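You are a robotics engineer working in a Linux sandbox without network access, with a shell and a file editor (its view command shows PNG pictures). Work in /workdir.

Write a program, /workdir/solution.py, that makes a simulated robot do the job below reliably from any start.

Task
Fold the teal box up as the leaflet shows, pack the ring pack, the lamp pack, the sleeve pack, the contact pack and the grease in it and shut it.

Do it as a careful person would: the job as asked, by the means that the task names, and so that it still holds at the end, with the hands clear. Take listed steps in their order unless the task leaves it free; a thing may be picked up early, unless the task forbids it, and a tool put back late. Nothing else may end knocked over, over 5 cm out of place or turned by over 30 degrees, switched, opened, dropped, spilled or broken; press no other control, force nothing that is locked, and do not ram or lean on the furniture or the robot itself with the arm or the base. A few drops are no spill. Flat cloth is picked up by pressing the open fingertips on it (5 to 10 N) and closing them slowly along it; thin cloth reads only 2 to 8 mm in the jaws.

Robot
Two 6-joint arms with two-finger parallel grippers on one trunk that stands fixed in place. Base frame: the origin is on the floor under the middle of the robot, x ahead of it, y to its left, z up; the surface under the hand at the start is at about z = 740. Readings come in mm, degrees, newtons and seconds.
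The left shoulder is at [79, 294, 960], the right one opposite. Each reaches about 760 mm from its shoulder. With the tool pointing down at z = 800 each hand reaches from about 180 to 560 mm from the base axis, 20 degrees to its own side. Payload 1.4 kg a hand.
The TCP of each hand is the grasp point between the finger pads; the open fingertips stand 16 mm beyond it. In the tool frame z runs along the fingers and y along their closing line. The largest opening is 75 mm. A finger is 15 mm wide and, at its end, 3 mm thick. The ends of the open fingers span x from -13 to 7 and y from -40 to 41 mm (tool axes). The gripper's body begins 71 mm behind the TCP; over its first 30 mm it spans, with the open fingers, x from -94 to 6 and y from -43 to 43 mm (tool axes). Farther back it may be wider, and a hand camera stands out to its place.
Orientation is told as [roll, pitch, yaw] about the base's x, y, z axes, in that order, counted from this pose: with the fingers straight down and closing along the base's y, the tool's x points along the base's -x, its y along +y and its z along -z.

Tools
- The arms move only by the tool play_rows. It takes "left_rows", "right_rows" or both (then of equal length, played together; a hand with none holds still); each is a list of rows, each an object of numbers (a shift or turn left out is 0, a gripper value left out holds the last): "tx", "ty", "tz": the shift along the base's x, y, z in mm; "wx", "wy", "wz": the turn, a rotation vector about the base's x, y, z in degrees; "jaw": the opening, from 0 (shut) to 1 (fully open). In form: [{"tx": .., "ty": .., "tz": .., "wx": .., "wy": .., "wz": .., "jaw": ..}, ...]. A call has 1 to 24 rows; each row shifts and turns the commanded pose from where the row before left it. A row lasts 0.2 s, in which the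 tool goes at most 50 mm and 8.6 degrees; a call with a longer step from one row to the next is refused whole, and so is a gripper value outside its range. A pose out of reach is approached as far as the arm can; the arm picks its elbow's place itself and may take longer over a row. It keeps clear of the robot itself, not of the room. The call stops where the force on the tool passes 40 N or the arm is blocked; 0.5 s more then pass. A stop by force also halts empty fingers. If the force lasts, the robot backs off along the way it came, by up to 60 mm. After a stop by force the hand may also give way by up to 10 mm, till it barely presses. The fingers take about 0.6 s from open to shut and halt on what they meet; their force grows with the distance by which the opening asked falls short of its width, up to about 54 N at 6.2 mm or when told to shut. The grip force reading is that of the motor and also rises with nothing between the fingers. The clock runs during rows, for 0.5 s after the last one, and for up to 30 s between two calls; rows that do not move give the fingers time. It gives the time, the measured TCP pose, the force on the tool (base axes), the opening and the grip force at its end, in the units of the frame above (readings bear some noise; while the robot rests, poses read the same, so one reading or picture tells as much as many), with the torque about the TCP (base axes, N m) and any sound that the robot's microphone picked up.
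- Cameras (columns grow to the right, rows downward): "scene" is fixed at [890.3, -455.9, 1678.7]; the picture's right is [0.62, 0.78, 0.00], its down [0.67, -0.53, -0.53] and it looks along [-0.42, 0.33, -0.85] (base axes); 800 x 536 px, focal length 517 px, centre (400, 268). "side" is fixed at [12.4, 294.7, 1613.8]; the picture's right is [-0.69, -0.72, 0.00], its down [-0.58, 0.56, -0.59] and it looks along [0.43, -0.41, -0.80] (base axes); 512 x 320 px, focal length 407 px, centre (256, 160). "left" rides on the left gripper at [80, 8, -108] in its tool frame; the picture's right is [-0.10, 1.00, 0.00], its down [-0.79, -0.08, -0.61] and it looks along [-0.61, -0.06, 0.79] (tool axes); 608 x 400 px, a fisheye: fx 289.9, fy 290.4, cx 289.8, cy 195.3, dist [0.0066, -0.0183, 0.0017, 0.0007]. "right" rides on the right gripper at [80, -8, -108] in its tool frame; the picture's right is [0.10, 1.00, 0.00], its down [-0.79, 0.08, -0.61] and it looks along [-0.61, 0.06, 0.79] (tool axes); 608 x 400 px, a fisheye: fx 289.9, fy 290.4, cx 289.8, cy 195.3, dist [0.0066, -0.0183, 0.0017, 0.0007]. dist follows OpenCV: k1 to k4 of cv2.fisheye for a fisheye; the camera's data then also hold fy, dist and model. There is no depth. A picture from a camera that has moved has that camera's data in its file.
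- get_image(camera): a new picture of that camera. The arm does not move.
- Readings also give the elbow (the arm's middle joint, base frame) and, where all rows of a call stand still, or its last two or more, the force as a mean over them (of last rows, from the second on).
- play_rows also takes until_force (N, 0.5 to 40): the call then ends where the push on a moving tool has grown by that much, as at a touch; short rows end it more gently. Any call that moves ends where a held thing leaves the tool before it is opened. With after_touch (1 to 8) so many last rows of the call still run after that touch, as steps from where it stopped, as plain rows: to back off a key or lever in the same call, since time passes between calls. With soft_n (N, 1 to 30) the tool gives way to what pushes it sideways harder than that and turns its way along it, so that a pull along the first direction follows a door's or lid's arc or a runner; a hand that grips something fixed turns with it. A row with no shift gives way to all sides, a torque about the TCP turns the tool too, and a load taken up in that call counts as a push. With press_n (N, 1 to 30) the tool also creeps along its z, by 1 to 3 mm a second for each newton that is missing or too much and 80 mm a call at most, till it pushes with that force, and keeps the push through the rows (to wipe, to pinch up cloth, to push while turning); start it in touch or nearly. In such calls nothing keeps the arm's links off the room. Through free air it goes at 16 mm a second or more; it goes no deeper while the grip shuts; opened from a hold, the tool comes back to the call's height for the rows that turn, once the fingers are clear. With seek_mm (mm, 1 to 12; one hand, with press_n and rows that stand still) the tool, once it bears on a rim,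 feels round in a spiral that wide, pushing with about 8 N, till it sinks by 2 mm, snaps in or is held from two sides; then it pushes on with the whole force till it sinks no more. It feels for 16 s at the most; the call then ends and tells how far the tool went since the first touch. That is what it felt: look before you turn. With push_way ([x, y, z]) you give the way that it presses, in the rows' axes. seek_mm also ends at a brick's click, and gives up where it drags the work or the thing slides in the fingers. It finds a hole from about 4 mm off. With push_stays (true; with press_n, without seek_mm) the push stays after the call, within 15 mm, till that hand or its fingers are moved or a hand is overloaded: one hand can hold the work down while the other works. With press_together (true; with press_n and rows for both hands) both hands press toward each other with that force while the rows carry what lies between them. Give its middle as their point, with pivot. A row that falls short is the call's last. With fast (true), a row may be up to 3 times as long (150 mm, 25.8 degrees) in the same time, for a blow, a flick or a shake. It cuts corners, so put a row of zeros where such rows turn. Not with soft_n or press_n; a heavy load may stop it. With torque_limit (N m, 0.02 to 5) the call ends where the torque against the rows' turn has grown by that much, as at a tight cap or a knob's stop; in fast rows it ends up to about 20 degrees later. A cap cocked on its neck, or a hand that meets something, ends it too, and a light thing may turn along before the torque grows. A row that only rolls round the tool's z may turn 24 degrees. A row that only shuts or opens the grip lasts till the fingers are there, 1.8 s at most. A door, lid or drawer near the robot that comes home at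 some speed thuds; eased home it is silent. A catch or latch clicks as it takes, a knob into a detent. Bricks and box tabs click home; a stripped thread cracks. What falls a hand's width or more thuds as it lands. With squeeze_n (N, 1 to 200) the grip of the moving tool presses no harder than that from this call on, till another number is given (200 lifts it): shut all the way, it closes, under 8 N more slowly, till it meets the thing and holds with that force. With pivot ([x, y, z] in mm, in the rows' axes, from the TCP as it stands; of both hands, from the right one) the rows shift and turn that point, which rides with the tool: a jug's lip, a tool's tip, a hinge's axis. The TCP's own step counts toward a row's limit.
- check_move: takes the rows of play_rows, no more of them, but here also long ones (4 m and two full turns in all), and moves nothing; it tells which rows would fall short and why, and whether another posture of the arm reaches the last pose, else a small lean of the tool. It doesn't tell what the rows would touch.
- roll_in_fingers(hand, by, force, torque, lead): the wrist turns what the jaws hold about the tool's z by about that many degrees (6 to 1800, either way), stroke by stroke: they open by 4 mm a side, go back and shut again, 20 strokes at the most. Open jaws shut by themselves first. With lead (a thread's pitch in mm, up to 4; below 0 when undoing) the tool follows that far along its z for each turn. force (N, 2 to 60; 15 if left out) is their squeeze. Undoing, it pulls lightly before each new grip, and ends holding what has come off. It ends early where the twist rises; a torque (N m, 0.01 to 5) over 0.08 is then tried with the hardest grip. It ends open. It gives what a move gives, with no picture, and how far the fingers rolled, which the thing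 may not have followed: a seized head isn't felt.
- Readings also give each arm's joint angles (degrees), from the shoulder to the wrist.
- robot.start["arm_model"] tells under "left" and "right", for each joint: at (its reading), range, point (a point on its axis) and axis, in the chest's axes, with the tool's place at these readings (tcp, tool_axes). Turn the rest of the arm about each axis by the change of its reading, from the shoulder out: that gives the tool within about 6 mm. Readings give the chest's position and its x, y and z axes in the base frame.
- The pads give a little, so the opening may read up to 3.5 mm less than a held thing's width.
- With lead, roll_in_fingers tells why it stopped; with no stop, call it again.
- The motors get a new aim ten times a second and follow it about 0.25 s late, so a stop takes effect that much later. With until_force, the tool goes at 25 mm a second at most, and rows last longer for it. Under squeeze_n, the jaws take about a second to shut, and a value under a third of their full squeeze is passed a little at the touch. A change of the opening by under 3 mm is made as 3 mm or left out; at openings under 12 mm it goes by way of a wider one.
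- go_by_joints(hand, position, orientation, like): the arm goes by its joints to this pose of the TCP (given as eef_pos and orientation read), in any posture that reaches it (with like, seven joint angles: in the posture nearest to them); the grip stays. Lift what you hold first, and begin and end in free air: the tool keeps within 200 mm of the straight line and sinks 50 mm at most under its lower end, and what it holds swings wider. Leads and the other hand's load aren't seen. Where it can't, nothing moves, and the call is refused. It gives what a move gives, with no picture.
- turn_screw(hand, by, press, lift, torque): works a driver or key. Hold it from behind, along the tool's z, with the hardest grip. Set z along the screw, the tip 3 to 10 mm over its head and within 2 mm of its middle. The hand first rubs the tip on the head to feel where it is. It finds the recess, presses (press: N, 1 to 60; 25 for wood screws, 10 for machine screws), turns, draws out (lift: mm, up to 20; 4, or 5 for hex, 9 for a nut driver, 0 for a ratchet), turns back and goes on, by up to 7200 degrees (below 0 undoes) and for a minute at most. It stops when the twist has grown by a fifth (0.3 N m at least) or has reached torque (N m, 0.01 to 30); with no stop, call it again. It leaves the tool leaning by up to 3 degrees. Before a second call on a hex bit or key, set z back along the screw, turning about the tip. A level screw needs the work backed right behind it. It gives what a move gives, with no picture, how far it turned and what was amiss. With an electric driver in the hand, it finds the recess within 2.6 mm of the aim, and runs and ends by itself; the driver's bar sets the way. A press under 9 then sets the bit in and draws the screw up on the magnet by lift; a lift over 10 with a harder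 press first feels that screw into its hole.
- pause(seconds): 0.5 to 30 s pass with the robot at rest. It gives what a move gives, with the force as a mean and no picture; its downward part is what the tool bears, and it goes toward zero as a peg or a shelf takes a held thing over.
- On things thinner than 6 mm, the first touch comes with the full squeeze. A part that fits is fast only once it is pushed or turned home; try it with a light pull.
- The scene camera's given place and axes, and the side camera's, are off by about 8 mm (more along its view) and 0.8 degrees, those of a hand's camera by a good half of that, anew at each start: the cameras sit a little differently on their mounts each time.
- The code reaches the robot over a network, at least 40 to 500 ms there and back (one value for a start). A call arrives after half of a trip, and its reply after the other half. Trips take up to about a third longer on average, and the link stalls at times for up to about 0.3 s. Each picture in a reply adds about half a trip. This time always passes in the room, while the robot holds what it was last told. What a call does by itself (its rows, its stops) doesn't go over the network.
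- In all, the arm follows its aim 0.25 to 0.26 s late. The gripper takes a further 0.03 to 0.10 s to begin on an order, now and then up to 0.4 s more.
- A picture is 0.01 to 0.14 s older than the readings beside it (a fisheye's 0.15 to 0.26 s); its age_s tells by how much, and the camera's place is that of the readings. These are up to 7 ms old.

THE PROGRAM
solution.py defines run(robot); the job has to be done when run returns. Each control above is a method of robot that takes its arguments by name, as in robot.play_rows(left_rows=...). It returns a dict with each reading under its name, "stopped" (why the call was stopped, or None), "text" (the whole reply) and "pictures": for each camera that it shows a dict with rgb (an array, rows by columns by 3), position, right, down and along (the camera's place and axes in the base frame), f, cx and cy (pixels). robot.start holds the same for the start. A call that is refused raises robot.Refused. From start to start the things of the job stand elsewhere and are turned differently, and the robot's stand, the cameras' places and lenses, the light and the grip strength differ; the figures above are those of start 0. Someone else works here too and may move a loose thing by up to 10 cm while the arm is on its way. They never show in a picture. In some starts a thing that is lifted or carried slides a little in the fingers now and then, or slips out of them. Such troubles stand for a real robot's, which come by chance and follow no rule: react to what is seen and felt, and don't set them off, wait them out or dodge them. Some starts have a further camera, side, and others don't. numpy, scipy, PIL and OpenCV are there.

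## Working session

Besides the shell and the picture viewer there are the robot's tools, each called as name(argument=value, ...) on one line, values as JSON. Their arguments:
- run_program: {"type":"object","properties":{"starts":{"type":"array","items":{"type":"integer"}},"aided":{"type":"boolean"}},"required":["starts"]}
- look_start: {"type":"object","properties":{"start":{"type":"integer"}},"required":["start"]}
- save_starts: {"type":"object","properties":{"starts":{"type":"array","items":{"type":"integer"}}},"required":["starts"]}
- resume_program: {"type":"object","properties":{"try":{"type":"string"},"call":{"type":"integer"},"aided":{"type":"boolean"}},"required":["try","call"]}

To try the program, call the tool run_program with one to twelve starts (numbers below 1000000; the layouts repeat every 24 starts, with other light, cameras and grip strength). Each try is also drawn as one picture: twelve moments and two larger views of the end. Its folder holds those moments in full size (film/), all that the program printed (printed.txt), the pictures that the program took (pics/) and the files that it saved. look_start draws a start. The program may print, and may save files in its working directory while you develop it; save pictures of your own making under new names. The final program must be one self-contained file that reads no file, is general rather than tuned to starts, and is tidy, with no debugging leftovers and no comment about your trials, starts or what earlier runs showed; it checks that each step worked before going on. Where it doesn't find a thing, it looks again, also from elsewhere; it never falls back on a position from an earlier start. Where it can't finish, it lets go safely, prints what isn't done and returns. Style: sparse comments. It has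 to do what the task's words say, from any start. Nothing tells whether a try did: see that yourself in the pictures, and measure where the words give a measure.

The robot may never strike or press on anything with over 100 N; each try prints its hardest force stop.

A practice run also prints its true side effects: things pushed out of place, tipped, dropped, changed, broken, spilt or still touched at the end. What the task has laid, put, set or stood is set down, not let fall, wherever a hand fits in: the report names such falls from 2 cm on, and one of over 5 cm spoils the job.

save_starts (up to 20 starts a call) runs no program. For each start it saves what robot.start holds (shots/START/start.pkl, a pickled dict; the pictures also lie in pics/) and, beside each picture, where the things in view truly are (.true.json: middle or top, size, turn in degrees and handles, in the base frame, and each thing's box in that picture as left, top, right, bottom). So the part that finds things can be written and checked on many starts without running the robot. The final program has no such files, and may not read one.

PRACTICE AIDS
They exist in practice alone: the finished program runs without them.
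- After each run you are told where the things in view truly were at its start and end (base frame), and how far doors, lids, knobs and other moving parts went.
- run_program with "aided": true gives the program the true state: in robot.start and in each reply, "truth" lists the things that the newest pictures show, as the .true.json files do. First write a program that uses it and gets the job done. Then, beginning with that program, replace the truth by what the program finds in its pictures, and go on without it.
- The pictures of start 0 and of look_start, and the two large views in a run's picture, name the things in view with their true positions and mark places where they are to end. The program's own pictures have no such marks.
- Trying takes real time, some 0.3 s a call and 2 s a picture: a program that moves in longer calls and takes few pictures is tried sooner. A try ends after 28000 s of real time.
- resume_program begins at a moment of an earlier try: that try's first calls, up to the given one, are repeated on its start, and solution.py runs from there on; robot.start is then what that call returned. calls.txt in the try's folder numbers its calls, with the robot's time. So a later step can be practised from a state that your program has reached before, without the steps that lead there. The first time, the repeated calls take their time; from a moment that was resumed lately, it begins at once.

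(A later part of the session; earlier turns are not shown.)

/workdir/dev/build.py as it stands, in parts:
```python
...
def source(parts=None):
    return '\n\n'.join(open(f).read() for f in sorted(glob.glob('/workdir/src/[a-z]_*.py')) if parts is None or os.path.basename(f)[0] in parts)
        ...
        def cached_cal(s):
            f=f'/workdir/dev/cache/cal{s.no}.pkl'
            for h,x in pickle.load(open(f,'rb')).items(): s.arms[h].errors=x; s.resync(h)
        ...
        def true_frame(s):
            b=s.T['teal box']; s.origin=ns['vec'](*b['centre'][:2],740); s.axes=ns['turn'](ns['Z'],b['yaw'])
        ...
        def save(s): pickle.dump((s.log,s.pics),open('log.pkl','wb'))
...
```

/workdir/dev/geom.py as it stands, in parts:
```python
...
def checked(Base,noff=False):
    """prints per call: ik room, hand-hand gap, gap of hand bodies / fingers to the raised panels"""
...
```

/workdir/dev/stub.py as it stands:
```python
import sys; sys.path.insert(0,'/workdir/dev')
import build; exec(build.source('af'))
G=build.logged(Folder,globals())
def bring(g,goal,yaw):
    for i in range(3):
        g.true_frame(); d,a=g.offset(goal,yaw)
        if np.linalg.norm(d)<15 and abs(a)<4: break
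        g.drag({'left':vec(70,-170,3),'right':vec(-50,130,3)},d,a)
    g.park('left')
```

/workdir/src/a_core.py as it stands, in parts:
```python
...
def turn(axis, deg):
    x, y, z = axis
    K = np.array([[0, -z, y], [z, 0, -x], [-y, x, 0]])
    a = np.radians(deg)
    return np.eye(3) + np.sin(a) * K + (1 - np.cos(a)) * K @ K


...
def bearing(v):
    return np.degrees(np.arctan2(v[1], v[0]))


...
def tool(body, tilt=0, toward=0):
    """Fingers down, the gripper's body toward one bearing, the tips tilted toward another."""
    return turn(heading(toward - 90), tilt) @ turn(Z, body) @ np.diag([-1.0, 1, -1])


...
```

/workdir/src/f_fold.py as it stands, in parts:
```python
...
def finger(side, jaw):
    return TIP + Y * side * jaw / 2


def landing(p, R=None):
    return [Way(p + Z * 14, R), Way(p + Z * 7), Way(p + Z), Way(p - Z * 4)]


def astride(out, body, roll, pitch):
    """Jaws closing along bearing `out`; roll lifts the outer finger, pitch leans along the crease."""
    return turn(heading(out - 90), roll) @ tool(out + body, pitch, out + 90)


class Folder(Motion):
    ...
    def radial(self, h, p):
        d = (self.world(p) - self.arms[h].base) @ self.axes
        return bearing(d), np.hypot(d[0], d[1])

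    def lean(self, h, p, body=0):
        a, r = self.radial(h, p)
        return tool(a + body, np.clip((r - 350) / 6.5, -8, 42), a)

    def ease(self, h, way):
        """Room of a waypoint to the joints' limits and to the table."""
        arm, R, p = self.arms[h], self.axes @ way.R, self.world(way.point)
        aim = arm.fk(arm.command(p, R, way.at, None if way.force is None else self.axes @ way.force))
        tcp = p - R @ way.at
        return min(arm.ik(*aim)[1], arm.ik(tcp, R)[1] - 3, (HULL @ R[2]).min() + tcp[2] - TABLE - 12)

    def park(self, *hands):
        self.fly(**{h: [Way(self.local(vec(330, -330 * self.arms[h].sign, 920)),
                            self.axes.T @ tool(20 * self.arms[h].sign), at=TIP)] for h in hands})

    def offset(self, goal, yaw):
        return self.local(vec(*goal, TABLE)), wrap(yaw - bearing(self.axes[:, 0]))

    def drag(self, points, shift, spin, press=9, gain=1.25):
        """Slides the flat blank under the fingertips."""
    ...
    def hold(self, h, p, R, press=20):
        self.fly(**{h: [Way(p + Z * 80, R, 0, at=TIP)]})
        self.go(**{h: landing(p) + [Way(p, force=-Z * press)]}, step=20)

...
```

run_program(starts=[8,104,56,80], aided=true)

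```text
start 8: the program ran to its end; ended at 12 s after 4 calls; force stops 0; side effects: kitbox is still touched; picture: runs/031_start8/film.png
truly, at the start (base frame, mm): teal box middle [505.0, 21.0, 741.0], turned 161.0 degrees; ring pack middle [612.0, 309.0, 750.0], turned -54.0 degrees; teal box inside top [505.0, 19.0, 743.0], turned 161.0 degrees; lamp pack middle [536.0, 373.0, 751.0], turned -38.0 degrees; sleeve pack middle [393.0, 244.0, 750.0], turned -137.0 degrees; contact pack middle [462.0, 310.0, 749.0], turned 155.0 degrees; grease middle [301.0, 219.0, 750.0], turned -89.0 degrees; teal box right back ear middle [347.0, -43.0, 741.0], turned to 0.0 degrees (shut 90.0, open 0.0); teal box right side middle [384.0, 63.0, 741.0], turned to 0.0 degrees (shut 90.0, open 0.0); teal box right lid wing middle [320.0, -152.0, 741.0], turned to 0.0 degrees (shut 90.0, open 0.0); teal box right front ear middle [422.0, 169.0, 741.0], turned to -0.0 degrees (shut 90.0, open 0.0); teal box back wall middle [468.0, -86.0, 741.0], turned to -0.0 degrees (shut 90.0, open 0.0); green patch lead middle [287.0, 473.0, 743.0]; green patch plug middle [405.0, 439.0, 745.0], turned -78.0 degrees; teal box lid middle [432.0, -188.0, 741.0], turned to 0.0 degrees (shut 90.0, open 0.0); teal box front wall middle [543.0, 128.0, 741.0], turned to -0.0 degrees (shut 90.0, open 0.0)
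truly, at the end (base frame, mm): teal box middle [505.0, 21.0, 741.0], turned 161.0 degrees; ring pack middle [612.0, 309.0, 750.0], turned -54.0 degrees; teal box inside top [505.0, 19.0, 743.0], turned 161.0 degrees; lamp pack middle [536.0, 373.0, 751.0], turned -38.0 degrees; sleeve pack middle [393.0, 244.0, 750.0], turned -137.0 degrees; contact pack middle [462.0, 310.0, 749.0], turned 155.0 degrees; grease middle [301.0, 219.0, 750.0], turned -89.0 degrees; teal box right side middle [384.0, 63.0, 741.0], turned to 0.0 degrees (shut 90.0, open 0.0); teal box back wall middle [468.0, -86.0, 741.0], turned to 0.0 degrees (shut 90.0, open 0.0); teal box right front ear middle [421.0, 169.0, 742.0], turned to -0.0 degrees (shut 90.0, open 0.0); teal box left side middle [626.0, -21.0, 741.0], turned to 0.0 degrees (shut 90.0, open 0.0); teal box left back ear middle [589.0, -128.0, 741.0], turned to 0.0 degrees (shut 90.0, open 0.0); teal box front wall middle [543.0, 128.0, 741.0], turned to -0.0 degrees (shut 90.0, open 0.0); teal box right back ear middle [347.0, -43.0, 741.0], turned to 0.0 degrees (shut 90.0, open 0.0); teal box wall top middle [552.0, 156.0, 742.0], turned to -0.0 degrees (shut 90.0, open 0.0); teal box lid middle [432.0, -188.0, 741.0], turned to -0.0 degrees (shut 90.0, open 0.0)
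truly, parts that move: teal box right back ear turns from 90 (shut) to 0 (open) degrees: 0 at the start, 0 to 0 on the way, 0 at the end; teal box right side turns from 90 (shut) to 0 (open) degrees: 0 at the start, 0 to 0 on the way, 0 at the end; teal box right lid wing turns from 90 (shut) to 0 (open) degrees: 0 at the start, 0 to 0 on the way, 0 at the end; teal box right front ear turns from 90 (shut) to 0 (open) degrees: -0 at the start, -0 to -0 on the way, -0 at the end; teal box back wall turns from 90 (shut) to 0 (open) degrees: -0 at the start, -0 to -0 on the way, 0 at the end; teal box lid turns from 90 (shut) to 0 (open) degrees: 0 at the start, 0 to 0 on the way, -0 at the end; teal box front wall turns from 90 (shut) to 0 (open) degrees: -0 at the start, -0 to -0 on the way, -0 at the end; teal box left side turns from 90 (shut) to 0 (open) degrees: 0 at the start, 0 to 0 on the way, 0 at the end

start 104: the program ran to its end; ended at 14 s after 4 calls; force stops 0; side effects: kitbox is still touched; kitbox right side is still touched; picture: runs/031_start104/film.png
truly, at the start (base frame, mm): teal box middle [505.0, 21.0, 741.0], turned 161.0 degrees; ring pack middle [612.0, 309.0, 750.0], turned -54.0 degrees; teal box inside top [505.0, 19.0, 743.0], turned 161.0 degrees; lamp pack middle [536.0, 373.0, 751.0], turned -38.0 degrees; sleeve pack middle [393.0, 244.0, 750.0], turned -137.0 degrees; contact pack middle [462.0, 310.0, 749.0], turned 155.0 degrees; grease middle [301.0, 219.0, 750.0], turned -89.0 degrees; teal box right back ear middle [347.0, -43.0, 741.0], turned to 0.0 degrees (shut 90.0, open 0.0); teal box right side middle [384.0, 63.0, 741.0], turned to 0.0 degrees (shut 90.0, open 0.0); teal box right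 lid wing middle [320.0, -152.0, 741.0], turned to 0.0 degrees (shut 90.0, open 0.0); green patch plug middle [405.0, 439.0, 745.0], turned -78.0 degrees; teal box right front ear middle [422.0, 169.0, 741.0], turned to -0.0 degrees (shut 90.0, open 0.0); teal box back wall middle [468.0, -86.0, 741.0], turned to -0.0 degrees (shut 90.0, open 0.0); green patch lead middle [287.0, 473.0, 743.0]; teal box lid middle [432.0, -188.0, 741.0], turned to 0.0 degrees (shut 90.0, open 0.0); green patch plug middle [382.0, 551.0, 745.0], turned -78.0 degrees
truly, at the end (base frame, mm): teal box middle [506.0, 20.0, 741.0], turned 160.0 degrees; ring pack middle [612.0, 309.0, 750.0], turned -54.0 degrees; teal box inside top [505.0, 19.0, 743.0], turned 160.0 degrees; lamp pack middle [536.0, 373.0, 751.0], turned -38.0 degrees; sleeve pack middle [393.0, 244.0, 750.0], turned -137.0 degrees; contact pack middle [462.0, 310.0, 749.0], turned 155.0 degrees; grease middle [301.0, 219.0, 750.0], turned -89.0 degrees; teal box right side middle [385.0, 63.0, 741.0], turned to -0.0 degrees (shut 90.0, open 0.0); teal box back wall middle [468.0, -86.0, 741.0], turned to 0.0 degrees (shut 90.0, open 0.0); teal box right front ear middle [423.0, 169.0, 742.0], turned to 0.0 degrees (shut 90.0, open 0.0); teal box left side middle [627.0, -22.0, 742.0], turned to 0.0 degrees (shut 90.0, open 0.0); teal box left back ear middle [589.0, -128.0, 742.0], turned to 0.0 degrees (shut 90.0, open 0.0); teal box front wall middle [544.0, 127.0, 742.0], turned to 0.0 degrees (shut 90.0, open 0.0); teal box right back ear middle [348.0, -43.0, 742.0], turned to 0.0 degrees (shut 90.0, open 0.0); teal box wall top middle [554.0, 155.0, 742.0], turned to -0.0 degrees (shut 90.0, open 0.0); teal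 box lid middle [432.0, -188.0, 742.0], turned to -0.0 degrees (shut 90.0, open 0.0)
truly, parts that move: teal box right back ear turns from 90 (shut) to 0 (open) degrees: 0 at the start, 0 to 0 on the way, 0 at the end; teal box right side turns from 90 (shut) to 0 (open) degrees: 0 at the start, 0 to 0 on the way, -0 at the end; teal box right lid wing turns from 90 (shut) to 0 (open) degrees: 0 at the start, 0 to 0 on the way, 0 at the end; teal box right front ear turns from 90 (shut) to 0 (open) degrees: -0 at the start, -0 to -0 on the way, 0 at the end; teal box back wall turns from 90 (shut) to 0 (open) degrees: -0 at the start, -0 to -0 on the way, 0 at the end; teal box lid turns from 90 (shut) to 0 (open) degrees: 0 at the start, 0 to 0 on the way, -0 at the end; teal box left side turns from 90 (shut) to 0 (open) degrees: 0 at the start, 0 to 0 on the way, 0 at the end; teal box left back ear turns from 90 (shut) to 0 (open) degrees: 0 at the start, 0 to 0 on the way, 0 at the end

start 56: the program ran to its end; ended at 34 s after 15 calls; force stops 0; side effects: none; picture: runs/031_start56/film.png
truly, at the start (base frame, mm): teal box middle [505.0, 21.0, 741.0], turned 161.0 degrees; ring pack middle [612.0, 309.0, 750.0], turned -54.0 degrees; teal box inside top [505.0, 19.0, 743.0], turned 161.0 degrees; lamp pack middle [536.0, 373.0, 751.0], turned -38.0 degrees; sleeve pack middle [393.0, 244.0, 750.0], turned -137.0 degrees; contact pack middle [462.0, 310.0, 749.0], turned 155.0 degrees; grease middle [301.0, 219.0, 750.0], turned -89.0 degrees; teal box right back ear middle [347.0, -43.0, 741.0], turned to 0.0 degrees (shut 90.0, open 0.0); teal box right side middle [384.0, 63.0, 741.0], turned to 0.0 degrees (shut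 90.0, open 0.0); teal box right lid wing middle [320.0, -152.0, 741.0], turned to 0.0 degrees (shut 90.0, open 0.0); teal box right front ear middle [422.0, 169.0, 741.0], turned to -0.0 degrees (shut 90.0, open 0.0); green patch lead middle [287.0, 473.0, 743.0]; green patch plug middle [405.0, 439.0, 745.0], turned -78.0 degrees; teal box back wall middle [468.0, -86.0, 741.0], turned to -0.0 degrees (shut 90.0, open 0.0); teal box lid middle [432.0, -188.0, 741.0], turned to 0.0 degrees (shut 90.0, open 0.0); teal box front wall middle [543.0, 128.0, 741.0], turned to -0.0 degrees (shut 90.0, open 0.0)
truly, at the end (base frame, mm): teal box middle [403.0, -196.0, 742.0], turned -178.0 degrees; ring pack middle [612.0, 309.0, 750.0], turned -54.0 degrees; teal box inside top [403.0, -198.0, 743.0], turned -178.0 degrees; lamp pack middle [536.0, 373.0, 751.0], turned -38.0 degrees; sleeve pack middle [393.0, 244.0, 750.0], turned -137.0 degrees; contact pack middle [462.0, 310.0, 749.0], turned 155.0 degrees; grease middle [301.0, 219.0, 750.0], turned -89.0 degrees; teal box left side middle [531.0, -192.0, 744.0], turned to 5.5 degrees (shut 90.0, open 0.0); teal box left back ear middle [534.0, -305.0, 744.0], turned to 0.8 degrees (shut 90.0, open 0.0); teal box back wall middle [406.0, -309.0, 742.0], turned to -0.0 degrees (shut 90.0, open 0.0); teal box left front ear middle [527.0, -80.0, 744.0], turned to 0.0 degrees (shut 90.0, open 0.0); teal box left lid wing middle [527.0, -417.0, 742.0], turned to 0.0 degrees (shut 90.0, open 0.0); green patch plug middle [405.0, 439.0, 745.0], turned -78.0 degrees; teal box lid middle [410.0, -417.0, 742.0], turned to 0.0 degrees (shut 90.0, open 0.0); teal box front wall middle [400.0, -83.0, 742.0], turned to 0.0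 degrees (shut 90.0, open 0.0); green patch lead middle [287.0, 473.0, 743.0]
truly, parts that move: teal box right back ear turns from 90 (shut) to 0 (open) degrees: 0 at the start, 0 to 0 on the way, 0 at the end; teal box right side turns from 90 (shut) to 0 (open) degrees: 0 at the start, -2.6 to 0 on the way, -0.9 at the end; teal box right lid wing turns from 90 (shut) to 0 (open) degrees: 0 at the start, 0 to 0.1 on the way, 0.1 at the end; teal box right front ear turns from 90 (shut) to 0 (open) degrees: -0 at the start, -0 to 0.3 on the way, 0.3 at the end; teal box back wall turns from 90 (shut) to 0 (open) degrees: -0 at the start, -0 to 0.6 on the way, -0 at the end; teal box lid turns from 90 (shut) to 0 (open) degrees: 0 at the start, 0 to 0 on the way, 0 at the end; teal box front wall turns from 90 (shut) to 0 (open) degrees: -0 at the start, -0.2 to -0 on the way, 0 at the end; teal box left back ear turns from 90 (shut) to 0 (open) degrees: 0 at the start, 0 to 0.8 on the way, 0.8 at the end

start 80: the program ran to its end; ended at 35 s after 13 calls; force stops 0; side effects: none; picture: runs/031_start80/film.png
truly, at the start (base frame, mm): teal box middle [505.0, 21.0, 741.0], turned 161.0 degrees; ring pack middle [612.0, 309.0, 750.0], turned -54.0 degrees; teal box inside top [505.0, 19.0, 743.0], turned 161.0 degrees; lamp pack middle [536.0, 373.0, 751.0], turned -38.0 degrees; sleeve pack middle [393.0, 244.0, 750.0], turned -137.0 degrees; contact pack middle [462.0, 310.0, 749.0], turned 155.0 degrees; grease middle [301.0, 219.0, 750.0], turned -89.0 degrees; teal box right back ear middle [347.0, -43.0, 741.0], turned to 0.0 degrees (shut 90.0, open 0.0); teal box right side middle [384.0, 63.0, 741.0], turned to 0.0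 degrees (shut 90.0, open 0.0); teal box right lid wing middle [320.0, -152.0, 741.0], turned to 0.0 degrees (shut 90.0, open 0.0); teal box back wall middle [468.0, -86.0, 741.0], turned to -0.0 degrees (shut 90.0, open 0.0); teal box right front ear middle [422.0, 169.0, 741.0], turned to -0.0 degrees (shut 90.0, open 0.0); teal box lid middle [432.0, -188.0, 741.0], turned to 0.0 degrees (shut 90.0, open 0.0); green patch lead middle [287.0, 473.0, 743.0]; green patch plug middle [405.0, 439.0, 745.0], turned -78.0 degrees; teal box front wall middle [543.0, 128.0, 741.0], turned to -0.0 degrees (shut 90.0, open 0.0)
truly, at the end (base frame, mm): teal box middle [405.0, -199.0, 742.0], turned -177.0 degrees; ring pack middle [612.0, 309.0, 750.0], turned -54.0 degrees; teal box inside top [405.0, -201.0, 743.0], turned -177.0 degrees; lamp pack middle [536.0, 373.0, 751.0], turned -38.0 degrees; sleeve pack middle [393.0, 244.0, 750.0], turned -137.0 degrees; contact pack middle [462.0, 310.0, 749.0], turned 155.0 degrees; grease middle [301.0, 219.0, 750.0], turned -89.0 degrees; teal box left side middle [533.0, -192.0, 742.0], turned to 0.9 degrees (shut 90.0, open 0.0); teal box left back ear middle [539.0, -304.0, 742.0], turned to 0.6 degrees (shut 90.0, open 0.0); teal box left front ear middle [526.0, -80.0, 742.0], turned to 0.0 degrees (shut 90.0, open 0.0); teal box back wall middle [411.0, -312.0, 741.0], turned to -0.0 degrees (shut 90.0, open 0.0); teal box front wall middle [398.0, -86.0, 742.0], turned to 0.0 degrees (shut 90.0, open 0.0); teal box left lid wing middle [535.0, -417.0, 742.0], turned to 0.1 degrees (shut 90.0, open 0.0); teal box wall top middle [397.0, -56.0, 742.0], turned to 0.0 degrees (shut 90.0, open 0.0); green patch plug middle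 [405.0, 439.0, 745.0], turned -78.0 degrees; green patch lead middle [287.0, 473.0, 743.0]
truly, parts that move: teal box right back ear turns from 90 (shut) to 0 (open) degrees: 0 at the start, 0 to 0 on the way, 0 at the end; teal box right side turns from 90 (shut) to 0 (open) degrees: 0 at the start, -3.5 to 0 on the way, -0.4 at the end; teal box right lid wing turns from 90 (shut) to 0 (open) degrees: 0 at the start, 0 to 0.1 on the way, 0.1 at the end; teal box back wall turns from 90 (shut) to 0 (open) degrees: -0 at the start, -0 to 0.6 on the way, -0 at the end; teal box right front ear turns from 90 (shut) to 0 (open) degrees: -0 at the start, -0 to 0.4 on the way, 0.4 at the end; teal box lid turns from 90 (shut) to 0 (open) degrees: 0 at the start, 0 to 0 on the way, -0 at the end; teal box front wall turns from 90 (shut) to 0 (open) degrees: -0 at the start, -0.1 to 0.1 on the way, 0 at the end; teal box inner wall turns from 90 (shut) to 0 (open) degrees: -0 at the start, -0 to 0.1 on the way, 0 at the end
```

```bash
cd /workdir; for s in 8 104; do cut -c1-150 runs/031_start$s/out.txt; done; for s in 56 80; do grep -v ' l\[' runs/031_start$s/out.txt | cut -c1-150; done
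```

```text
#1 hold t=2 r[-8 45 86] e[2 0 3] F[5 6 0] o0/41 | 505,21,161 
#2 go t=5 r[-6 45 -1] e[4 0 -4] F[-3 -4 13] o0/41 | 505,21,161 
#3 two t=8 l[165 -40 82] e[1 0 2] F[3 -1 1] o75/0 | 505,21,161 
#4 go t=12 ['left hand out of reach, approached as far as the arm can: row 14 (row 14: the arm would meet the other arm; short by 5.0 mm and 1.0 degre
#1 hold t=2 r[-8 41 85] e[2 -4 2] F[-4 -6 1] o0/41 | 505,21,161 
#2 go t=5 r[-7 43 1] e[3 -2 -2] F[-3 -4 14] o0/40 | 505,21,161 
#3 two t=9 l[164 -41 84] e[0 -1 4] F[5 -3 1] o75/0 | 505,21,161 
#4 go t=14 ['left hand out of reach, approached as far as the arm can: row 19 (row 19: the arm would meet the other arm; short by 4.0 mm and 1.0 degre
(np.float64(-101.5), np.float64(55.0), np.float64(1.5)) -90 0 0
#7 one t=20 r[-161 56 84] e[1 1 -1] F[10 1 -1] o60/0 | 413,-196,182 
#8 go t=23 r[-155 56 -3] e[-4 1 -3] F[-8 1 6] o60/1 | 413,-196,182 
#9 go t=24 r[-95 58 -4] e[0 2 -7] F[1 -1 23] o60/0 | 413,-196,182 
#10 go t=26 r[-100 57 -5] e[-4 1 -8] F[-1 0 21] o50/8 | 414,-196,182 
#11 go t=27 r[-100 57 -3] e[-4 1 -6] F[-7 -1 16] o50/7 | 414,-196,182 L=15
#12 go t=29 r[-92 58 -3] e[3 2 -6] F[-4 1 11] o40/0 | 408,-196,182 L=6
#13 go t=30 r[-91 58 -4] e[4 2 -7] F[-5 0 8] o40/0 | 406,-196,182 
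#14 go t=31 r[-90 58 -6] e[5 2 -9] F[-5 0 8] o40/0 | 405,-196,182 
#15 go t=34 r[-95 55 73] e[0 -1 0] F[7 1 0] o75/0 | 403,-196,182 
(np.float64(-101.5), np.float64(28.0), np.float64(1.5)) -90 0 0
#7 one t=22 r[-164 27 86] e[-2 -1 1] F[9 1 -1] o74/0 | 411,-198,183 
#8 go t=24 r[-157 29 -2] e[-6 1 -2] F[-13 -2 5] o75/2 | 411,-198,183 
#9 go t=26 r[-83 31 -2] e[0 2 -5] F[-1 0 23] o74/0 | 411,-198,183 
#10 go t=28 r[-88 30 -3] e[-4 1 -6] F[2 0 23] o69/0 | 411,-198,183 
#11 go t=30 r[-82 29 -1] e[1 0 -4] F[-3 -1 10] o47/0 | 407,-199,183 L=1
#12 go t=32 r[-79 29 -6] e[5 0 -9] F[-3 0 8] o36/0 | 406,-199,183 R=0
#13 go t=35 r[-84 29 73] e[0 -1 0] F[8 0 0] o75/0 | 405,-199,183 
```

```bash
cd /workdir; cat > dev/e1.py <<'E'
def two(g,roll,H,P=(-30,60),hy=-60,tilt=28,hb=0):
    g.true_frame(); p=vec(*P,3); a,r=g.radial('right',p); g.hold('right',p,tool(a+hb,tilt,a),22)
    hinge=vec(101.5,hy,1.5); u=X; body=max((90,-90),key=lambda b:g.ease('left',Way(hinge+u*50,astride(0,b,roll,0),at=finger(-np.sign(b),75))))
    R=astride(0,body,roll,0); at=finger(-np.sign(body),75); e=hinge+u*53.5-Z*1.5
    g.fly(left=[Way(e+u*9+Z*80,R,75,at=at)])
    g.go(left=landing(e+u*9)+[Way(e+u*9,force=-Z*8),Way(e,force=-Z*8-u*(H+3)),Way(e,force=-Z*8-u*(H+3))],step=12)
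    g.go(left=[Way(e,force=-Z*1-u*H)],step=12)
    for a in (4,8,12,17,23,30,40):
        c,s=np.cos(np.radians(a)),np.sin(np.radians(a)); g.tag=f'z={53.5*s:.1f}'
        g.go(left=[Way(hinge-Z*1.5+u*53.5*c+Z*53.5*s,force=-u*H+Z*2)],step=5)
    g.go(left=[Way(e+u*20+Z*40),Way(e+u*20+Z*90)])
E
cat > dev/t.py <<'E'
import build,geom,time
exec(build.source('af')); exec(open('e1.py').read()); np.set_printoptions(precision=1,suppress=True)
G=geom.checked(Folder,True)
import io,contextlib
for P in((-30,60),(-50,50),(0,60)):
  for hb in (0,60,-60):
    g=G(); g.quiet=True; g.park('left','right'); g.put(505,21,161); g.worst=[999]*3
    with contextlib.redirect_stdout(io.StringIO()): two(g,-5,8,P,hb=hb)
    print(P,hb,np.round(g.worst))
E
cd dev; python3 t.py
```

```text
(-30, 60) 0 [24. 35. 54.]
(-30, 60) 60 [24.  1. 68.]
(-30, 60) -60 [24. 14. 68.]
(-50, 50) 0 [24. 37. 55.]
(-50, 50) 60 [24.  7. 69.]
(-50, 50) -60 [24.  5. 69.]
(0, 60) 0 [24. 12. 54.]
(0, 60) 60 [24.  1. 68.]
(0, 60) -60 [24. 17. 68.]
```

```bash
cd /workdir
cat > dev/e1.py <<'E'
def two(g,roll,H,P=(45,0),hy=-10,pitch=12,body=90):
    g.true_frame(); p=vec(*P,3); a,r=g.radial('right',p); g.hold('right',p,tool(a,15,180),26)
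    hinge=vec(-101.5,hy,1.5); u=-X
    R=astride(180,body,roll,pitch); at=finger(-np.sign(body),75); e=hinge+u*53.5-Z*1.5
    g.fly(left=[Way(e+u*9+Z*80,R,75,at=at)])
    g.go(left=landing(e+u*9)+[Way(e+u*9,force=-Z*7),Way(e,force=-Z*7-u*(H+3)),Way(e,force=-Z*7-u*(H+3))],step=12)
    g.go(left=[Way(e,force=-Z*1-u*H)],step=12)
    for a in (4,8,12,17,23,30,40):
        c,s=np.cos(np.radians(a)),np.sin(np.radians(a)); g.tag=f'z={53.5*s:.1f}'
        g.go(left=[Way(hinge-Z*1.5+u*53.5*c+Z*53.5*s,force=-u*H+Z*2)],step=5)
    g.go(left=[Way(e+u*20+Z*40),Way(e+u*20+Z*90)])
E
cat > dev/t.py <<'E'
import build,geom,time
exec(build.source('af')); exec(open('e1.py').read()); np.set_printoptions(precision=1,suppress=True)
G=geom.checked(Folder,False)
import io,contextlib
for body in (90,-90):
  for pitch in (0,8,16):
    g=G(); g.quiet=True; g.park('left','right'); g.put(400,-110,235); g.worst=[999]*3
    with contextlib.redirect_stdout(io.StringIO()): two(g,-15,8,pitch=pitch,body=body)
    print(body,pitch,np.round(g.worst))
g=G(); g.park('left','right'); g.put(505,21,161); g.drag({'left':vec(-20,-120,3),'right':vec(30,130,3)},*g.offset((430,-110),198))
g.put(430,-110,198); g.drag({'left':vec(-70,-100,3),'right':vec(60,130,3)},*g.offset((400,-110),235))
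E
cd dev; python3 t.py
```

```text
90 0 [-58.  24.  47.]
90 8 [-56.  24.  47.]
90 16 [-54.  23.  47.]
-90 0 [-3. 28. 47.]
-90 8 [-6. 26. 47.]
-90 16 [-12.  31.  38.]
park  t=2 room 15 gap 999 body 270 ltable
drag  t=4 room 30 gap 121 body 105 ltable
go  t=10 room 31 gap 121 body 35 ltable
go  t=11 room 36 gap 127 body 106 ltable
drag  t=13 room 40 gap 113 body 116 ltable
go  t=18 room 20 gap 109 body 48 ltable
```

```bash
cd /workdir; cat >> dev/stub.py <<'E'
def swing(g,*goals):
    for x,y,yaw in goals:
        g.true_frame(); a=bearing(g.axes[:,0])%360
        P=(vec(-20,-120,3),vec(30,130,3)) if a<185 else (vec(-70,-100,3),vec(60,130,3))
        g.drag(dict(zip(HANDS,P)),*g.offset((x,y),yaw))
E
cat > solution.py <<'E'
exec(open('/workdir/dev/stub.py').read()); exec(open('/workdir/dev/e1.py').read())
def run(robot):
    g=G(robot); g.cached_cal()
    try:
        swing(g,(430,-90,198),(400,-80,235),(400,-80,235)); g.park('left')
        {8:lambda:two(g,-5,8,pitch=4,body=-90),104:lambda:two(g,-15,7,pitch=4,body=-90)}[g.no]()
    except Trouble: pass
    finally: g.save()
E
```

```text
(no output)
```

run_program(starts=[8,104], aided=true)

```text
start 8: the program ran to its end; ended at 45 s after 21 calls; force stops 0; side effects: kitbox is still touched; picture: runs/032_start8/film.png
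truly, at the start (base frame, mm): teal box middle [505.0, 21.0, 741.0], turned 161.0 degrees; ring pack middle [612.0, 309.0, 750.0], turned -54.0 degrees; teal box inside top [505.0, 19.0, 743.0], turned 161.0 degrees; lamp pack middle [536.0, 373.0, 751.0], turned -38.0 degrees; sleeve pack middle [393.0, 244.0, 750.0], turned -137.0 degrees; contact pack middle [462.0, 310.0, 749.0], turned 155.0 degrees; grease middle [301.0, 219.0, 750.0], turned -89.0 degrees; teal box right back ear middle [347.0, -43.0, 741.0], turned to 0.0 degrees (shut 90.0, open 0.0); teal box right side middle [384.0, 63.0, 741.0], turned to 0.0 degrees (shut 90.0, open 0.0); teal box right lid wing middle [320.0, -152.0, 741.0], turned to 0.0 degrees (shut 90.0, open 0.0); teal box right front ear middle [422.0, 169.0, 741.0], turned to -0.0 degrees (shut 90.0, open 0.0); teal box back wall middle [468.0, -86.0, 741.0], turned to -0.0 degrees (shut 90.0, open 0.0); green patch lead middle [287.0, 473.0, 743.0]; green patch plug middle [405.0, 439.0, 745.0], turned -78.0 degrees; teal box lid middle [432.0, -188.0, 741.0], turned to 0.0 degrees (shut 90.0, open 0.0); teal box front wall middle [543.0, 128.0, 741.0], turned to -0.0 degrees (shut 90.0, open 0.0)
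truly, at the end (base frame, mm): teal box middle [393.0, -83.0, 741.0], turned -129.0 degrees; ring pack middle [612.0, 309.0, 750.0], turned -54.0 degrees; teal box inside top [395.0, -84.0, 743.0], turned -129.0 degrees; lamp pack middle [536.0, 373.0, 751.0], turned -38.0 degrees; sleeve pack middle [393.0, 244.0, 750.0], turned -137.0 degrees; contact pack middle [462.0, 310.0, 749.0], turned 155.0 degrees; grease middle [301.0, 219.0, 750.0], turned -89.0 degrees; teal box right side middle [313.0, -183.0, 742.0], turned to 0.0 degrees (shut 90.0, open 0.0); teal box left front ear middle [385.0, 88.0, 742.0], turned to 0.0 degrees (shut 90.0, open 0.0); teal box left side middle [473.0, 17.0, 742.0], turned to 0.1 degrees (shut 90.0, open 0.0); teal box back wall middle [482.0, -153.0, 742.0], turned to 0.0 degrees (shut 90.0, open 0.0); teal box front wall middle [305.0, -12.0, 742.0], turned to 0.0 degrees (shut 90.0, open 0.0); teal box right back ear middle [401.0, -253.0, 742.0], turned to 0.0 degrees (shut 90.0, open 0.0); teal box right front ear middle [225.0, -112.0, 742.0], turned to 0.0 degrees (shut 90.0, open 0.0); teal box wall top middle [281.0, 7.0, 742.0], turned to 0.1 degrees (shut 90.0, open 0.0); teal box inner wall middle [259.0, 25.0, 742.0], turned to 0.0 degrees (shut 90.0, open 0.0)
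truly, parts that move: teal box right back ear turns from 90 (shut) to 0 (open) degrees: 0 at the start, 0 to 0 on the way, 0 at the end; teal box right side turns from 90 (shut) to 0 (open) degrees: 0 at the start, 0 to 0 on the way, 0 at the end; teal box right lid wing turns from 90 (shut) to 0 (open) degrees: 0 at the start, 0 to 0.1 on the way, 0.1 at the end; teal box right front ear turns from 90 (shut) to 0 (open) degrees: -0 at the start, -0 to -0 on the way, 0 at the end; teal box back wall turns from 90 (shut) to 0 (open) degrees: -0 at the start, -0 to -0 on the way, 0 at the end; teal box lid turns from 90 (shut) to 0 (open) degrees: 0 at the start, 0 to 0 on the way, 0 at the end; teal box front wall turns from 90 (shut) to 0 (open) degrees: -0 at the start, -0 to -0 on the way, 0 at the end; teal box wall top turns from 90 (shut) to 0 (open) degrees: -0 at the start, -0 to 0.1 on the way, 0.1 at the end

start 104: the program ran to its end; ended at 50 s after 21 calls; force stops 0; side effects: kitbox is still touched; picture: runs/032_start104/film.png
truly, at the start (base frame, mm): teal box middle [505.0, 21.0, 741.0], turned 161.0 degrees; ring pack middle [612.0, 309.0, 750.0], turned -54.0 degrees; teal box inside top [505.0, 19.0, 743.0], turned 161.0 degrees; lamp pack middle [536.0, 373.0, 751.0], turned -38.0 degrees; sleeve pack middle [393.0, 244.0, 750.0], turned -137.0 degrees; contact pack middle [462.0, 310.0, 749.0], turned 155.0 degrees; grease middle [301.0, 219.0, 750.0], turned -89.0 degrees; teal box right back ear middle [347.0, -43.0, 741.0], turned to 0.0 degrees (shut 90.0, open 0.0); teal box right side middle [384.0, 63.0, 741.0], turned to 0.0 degrees (shut 90.0, open 0.0); teal box right lid wing middle [320.0, -152.0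, 741.0], turned to 0.0 degrees (shut 90.0, open 0.0); green patch plug middle [405.0, 439.0, 745.0], turned -78.0 degrees; teal box right front ear middle [422.0, 169.0, 741.0], turned to -0.0 degrees (shut 90.0, open 0.0); teal box back wall middle [468.0, -86.0, 741.0], turned to -0.0 degrees (shut 90.0, open 0.0); green patch lead middle [287.0, 473.0, 743.0]; teal box lid middle [432.0, -188.0, 741.0], turned to 0.0 degrees (shut 90.0, open 0.0); green patch plug middle [382.0, 551.0, 745.0], turned -78.0 degrees
truly, at the end (base frame, mm): teal box middle [406.0, -75.0, 741.0], turned -134.0 degrees; ring pack middle [612.0, 309.0, 750.0], turned -54.0 degrees; teal box inside top [407.0, -76.0, 743.0], turned -134.0 degrees; lamp pack middle [536.0, 373.0, 751.0], turned -38.0 degrees; sleeve pack middle [393.0, 244.0, 750.0], turned -137.0 degrees; contact pack middle [462.0, 310.0, 749.0], turned 155.0 degrees; grease middle [301.0, 219.0, 750.0], turned -89.0 degrees; teal box left front ear middle [414.0, 96.0, 742.0], turned to 0.0 degrees (shut 90.0, open 0.0); teal box right side middle [317.0, -167.0, 742.0], turned to 0.0 degrees (shut 90.0, open 0.0); teal box left side middle [495.0, 18.0, 742.0], turned to 0.4 degrees (shut 90.0, open 0.0); teal box back wall middle [488.0, -153.0, 741.0], turned to 0.0 degrees (shut 90.0, open 0.0); teal box front wall middle [325.0, 4.0, 742.0], turned to 0.0 degrees (shut 90.0, open 0.0); teal box right back ear middle [398.0, -245.0, 742.0], turned to 0.0 degrees (shut 90.0, open 0.0); teal box right front ear middle [236.0, -89.0, 742.0], turned to 0.0 degrees (shut 90.0, open 0.0); teal box wall top middle [303.0, 25.0, 742.0], turned to 0.2 degrees (shut 90.0, open 0.0); teal box inner wall middle [282.0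, 45.0, 742.0], turned to 0.0 degrees (shut 90.0, open 0.0)
truly, parts that move: teal box right back ear turns from 90 (shut) to 0 (open) degrees: 0 at the start, 0 to 0 on the way, 0 at the end; teal box right side turns from 90 (shut) to 0 (open) degrees: 0 at the start, 0 to 0 on the way, 0 at the end; teal box right lid wing turns from 90 (shut) to 0 (open) degrees: 0 at the start, 0 to 0.1 on the way, 0.1 at the end; teal box right front ear turns from 90 (shut) to 0 (open) degrees: -0 at the start, -0 to -0 on the way, 0 at the end; teal box back wall turns from 90 (shut) to 0 (open) degrees: -0 at the start, -0 to -0 on the way, 0 at the end; teal box lid turns from 90 (shut) to 0 (open) degrees: 0 at the start, 0 to 0 on the way, 0 at the end; teal box front wall turns from 90 (shut) to 0 (open) degrees: -0 at the start, -0 to -0 on the way, 0 at the end; teal box wall top turns from 90 (shut) to 0 (open) degrees: -0 at the start, -0 to 0.2 on the way, 0.2 at the end
```

```bash
cd /workdir; for s in 8 104; do grep -v ' l\[.* r\[' runs/032_start$s/out.txt | cut -c1-170; done
```

```text
#8 park t=24 l[-185 -366 177] e[-1 0 -3] F[-3 2 2] o0/41 | 402,-79,228 
#9 hold t=25 r[45 1 81] e[0 1 -2] F[-5 3 -1] o0/41 | 402,-79,228 
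#10 go t=28 r[50 -1 -2] e[5 -1 -5] F[-2 0 22] o0/41 | 402,-79,228 
#11 two t=30 l[-156 -67 73] e[8 -57 -7] F[-2 9 0] o75/0 | 402,-79,228 
#12 go t=35 l[-147 -53 -3] e[8 -43 -3] F[-11 1 6] o75/0 | 402,-79,228 
#13 go t=36 l[-149 -52 -3] e[6 -42 -3] F[-8 -1 2] o75/0 | 402,-79,228 
#14 go z=3.7 t=37 l[-143 -57 2] e[12 -47 -1] F[-6 0 -2] o75/0 | 397,-81,230 L=4
#15 go z=7.4 t=38 l[-143 -58 4] e[12 -48 -4] F[-5 -6 -1] o75/0 | 397,-81,230 L=6
#16 go z=11.1 t=39 l[-141 -59 5] e[13 -49 -6] F[-7 -2 -2] o75/0 | 396,-82,231 L=7
#17 go z=15.6 t=40 l[-139 -61 9] e[14 -51 -6] F[-7 -4 -2] o75/0 | 394,-82,231 L=11
#18 go z=20.9 t=42 l[-107 -56 18] e[44 -46 -2] F[-3 6 -3] o75/0 | 393,-83,231 L=0
#19 go z=26.7 t=43 l[-103 -57 24] e[45 -47 -3] F[-2 -1 -2] o75/0 | 393,-83,231 
#20 go z=34.4 t=44 l[-101 -60 26] e[41 -50 -8] F[-3 -1 -3] o75/0 | 393,-83,231 
#21 go t=45 l[-161 -66 80] e[14 -56 -10] F[2 -11 0] o75/0 | 393,-83,231 
#8 park t=25 l[-159 -378 179] e[-2 -2 -1] F[-4 3 0] o0/41 | 409,-74,225 
#9 hold t=27 r[47 0 79] e[2 0 -4] F[-6 1 0] o0/41 | 409,-74,225 
#10 go t=30 r[50 -2 0] e[5 -2 -3] F[-1 0 22] o0/41 | 409,-74,225 
#11 two t=32 ['left hand out of reach, approached as far as the arm can: row 6 (row 6: joint 4 at its end (1 is at the shoulder); short by 23.0 mm and 2.0 degrees)'] l[-1
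#12 go t=38 l[-139 -53 3] e[16 -43 3] F[-7 -6 11] o75/0 | 409,-74,225 
#13 go t=39 l[-116 -64 5] e[39 -54 5] F[-1 -7 6] o75/0 | 408,-74,225 
#14 go z=3.7 t=41 l[-115 -63 6] e[40 -53 2] F[-3 1 2] o75/0 | 408,-74,225 
#15 go z=7.4 t=42 l[-115 -62 7] e[39 -52 -1] F[-6 5 -1] o75/0 | 408,-74,225 
#16 go z=11.1 t=43 l[-116 -61 8] e[38 -51 -3] F[-1 -6 2] o75/0 | 408,-74,225 
#17 go z=15.6 t=44 l[-115 -64 8] e[38 -54 -8] F[0 -8 0] o75/1 | 408,-74,225 L=2
#18 go z=20.9 t=45 l[-114 -65 11] e[37 -55 -10] F[-4 1 -1] o75/0 | 407,-74,226 L=5
#19 go z=26.7 t=47 l[-113 -66 13] e[35 -56 -14] F[-5 0 -3] o75/0 | 407,-74,226 L=6
#20 go z=34.4 t=48 l[-79 -67 28] e[64 -57 -6] F[-2 8 -2] o75/0 | 406,-75,226 L=0
#21 go t=50 l[-143 -85 63] e[32 -75 -27] F[-2 7 0] o75/0 | 406,-75,226 
```

```bash
cd /workdir
cat > dev/e1.py <<'E'
def twist_ways(s,pivot,ramp,angles,jaw=None,back=0,y=-118,r=33,elev=None):
    T=turn(X,-ramp); O=vec(0,pivot,1.5); W=[]
    for a in angles:
        S=turn(Y,-s*a); R=T@S@np.array([-s*X,np.cross(Y,-s*X),Y]).T
        p=O+T@(vec(s*101.5,y-pivot,0)+S@vec(s*r,0,0))
        if elev is not None: R=turn(X,ramp-elev)@R
        W.append(Way(p-R[:,2]*back,R,jaw,at=TIP))
    return W
def twist(g,s,pivot,ramp):
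    g.go(left=twist_ways(s,pivot,ramp,range(0,166,15)),step=30); g.go(left=[Way()]*5)
    g.go(left=twist_ways(s,pivot,ramp,(140,115,88)))
    g.go(left=twist_ways(s,pivot,ramp,[88]*4,30)+twist_ways(s,pivot,ramp,[88],30,70))
def sides(g,ramp=35):
    p=vec(0,215,3); g.hold('right',p,g.lean('right',p),20)
    w=twist_ways(1,139,0,[0],40,45,elev=32)[0]; g.fly(left=[Way(w.point+Z*70,w.R,40,at=TIP)])
    g.go(left=[w]+twist_ways(1,139,0,[0],40,0,elev=32),step=20); g.go(left=[Way(jaw=0)]*5,squeeze_n=200)
    g.go(left=[twist_ways(1,139,a,[0],elev=max(a,32))[0] for a in range(5,ramp+1,5)],step=25)
    twist(g,1,139,ramp)
def fric(g):
    p=vec(0,215,3); g.hold('right',p,g.lean('right',p),22)
    body=max((90,-90),key=lambda b:g.ease('left',Way(vec(0,-199,0),astride(270,b,-15,8),at=finger(-np.sign(b),40))))
    R=astride(270,body,-15,8); at=finger(-np.sign(body),40); e=vec(0,-198.5,0); O=vec(0,139,0)
    g.fly(left=[Way(e-Y*9+Z*80,R,40,at=at)])
    g.go(left=landing(e-Y*9)+[Way(e-Y*9,force=-Z*7),Way(e,force=-Z*7+Y*8),Way(e,force=-Z*7+Y*8)],step=12)
    for a in (0,3,7,12,18,25,33,42):
        T=turn(X,-a); g.tag=f'a={a}'; g.go(left=[Way(O+T@(e-O),force=T@Y*5+Z)],step=12)
    g.go(left=[Way(O+T@(e-O)-Y*30),Way(O+T@(e-O)-Y*80)])
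E
cat > dev/t.py <<'E'
import build,geom,time
exec(build.source('af')); exec(open('e1.py').read()); np.set_printoptions(precision=1,suppress=True)
G=geom.checked(Folder,True)
for e0 in (210,275):
    g=G(); g.park('left','right'); g.put(e0-.21*-170+115,-170,194); print('==',e0,g.origin); sides(g)
    w=twist_ways(-1,139,5,[0],40,45,elev=32)[0]; g.fly(left=[Way(w.point+Z*70,w.R,40,at=TIP)]); g.go(left=[w]+twist_ways(-1,139,5,[0],40,0,elev=32))
    g.go(left=[twist_ways(-1,139,a,[0],elev=max(a,32))[0] for a in range(5,36,5)],step=25); twist(g,-1,139,35)
g=G(); g.park('left','right'); g.put(425,-170,194); fric(g)
E
cd dev; python3 t.py | cut -c1-60 | paste - - | column -t -s $'\t'
```

```text
bash: column: command not found
```

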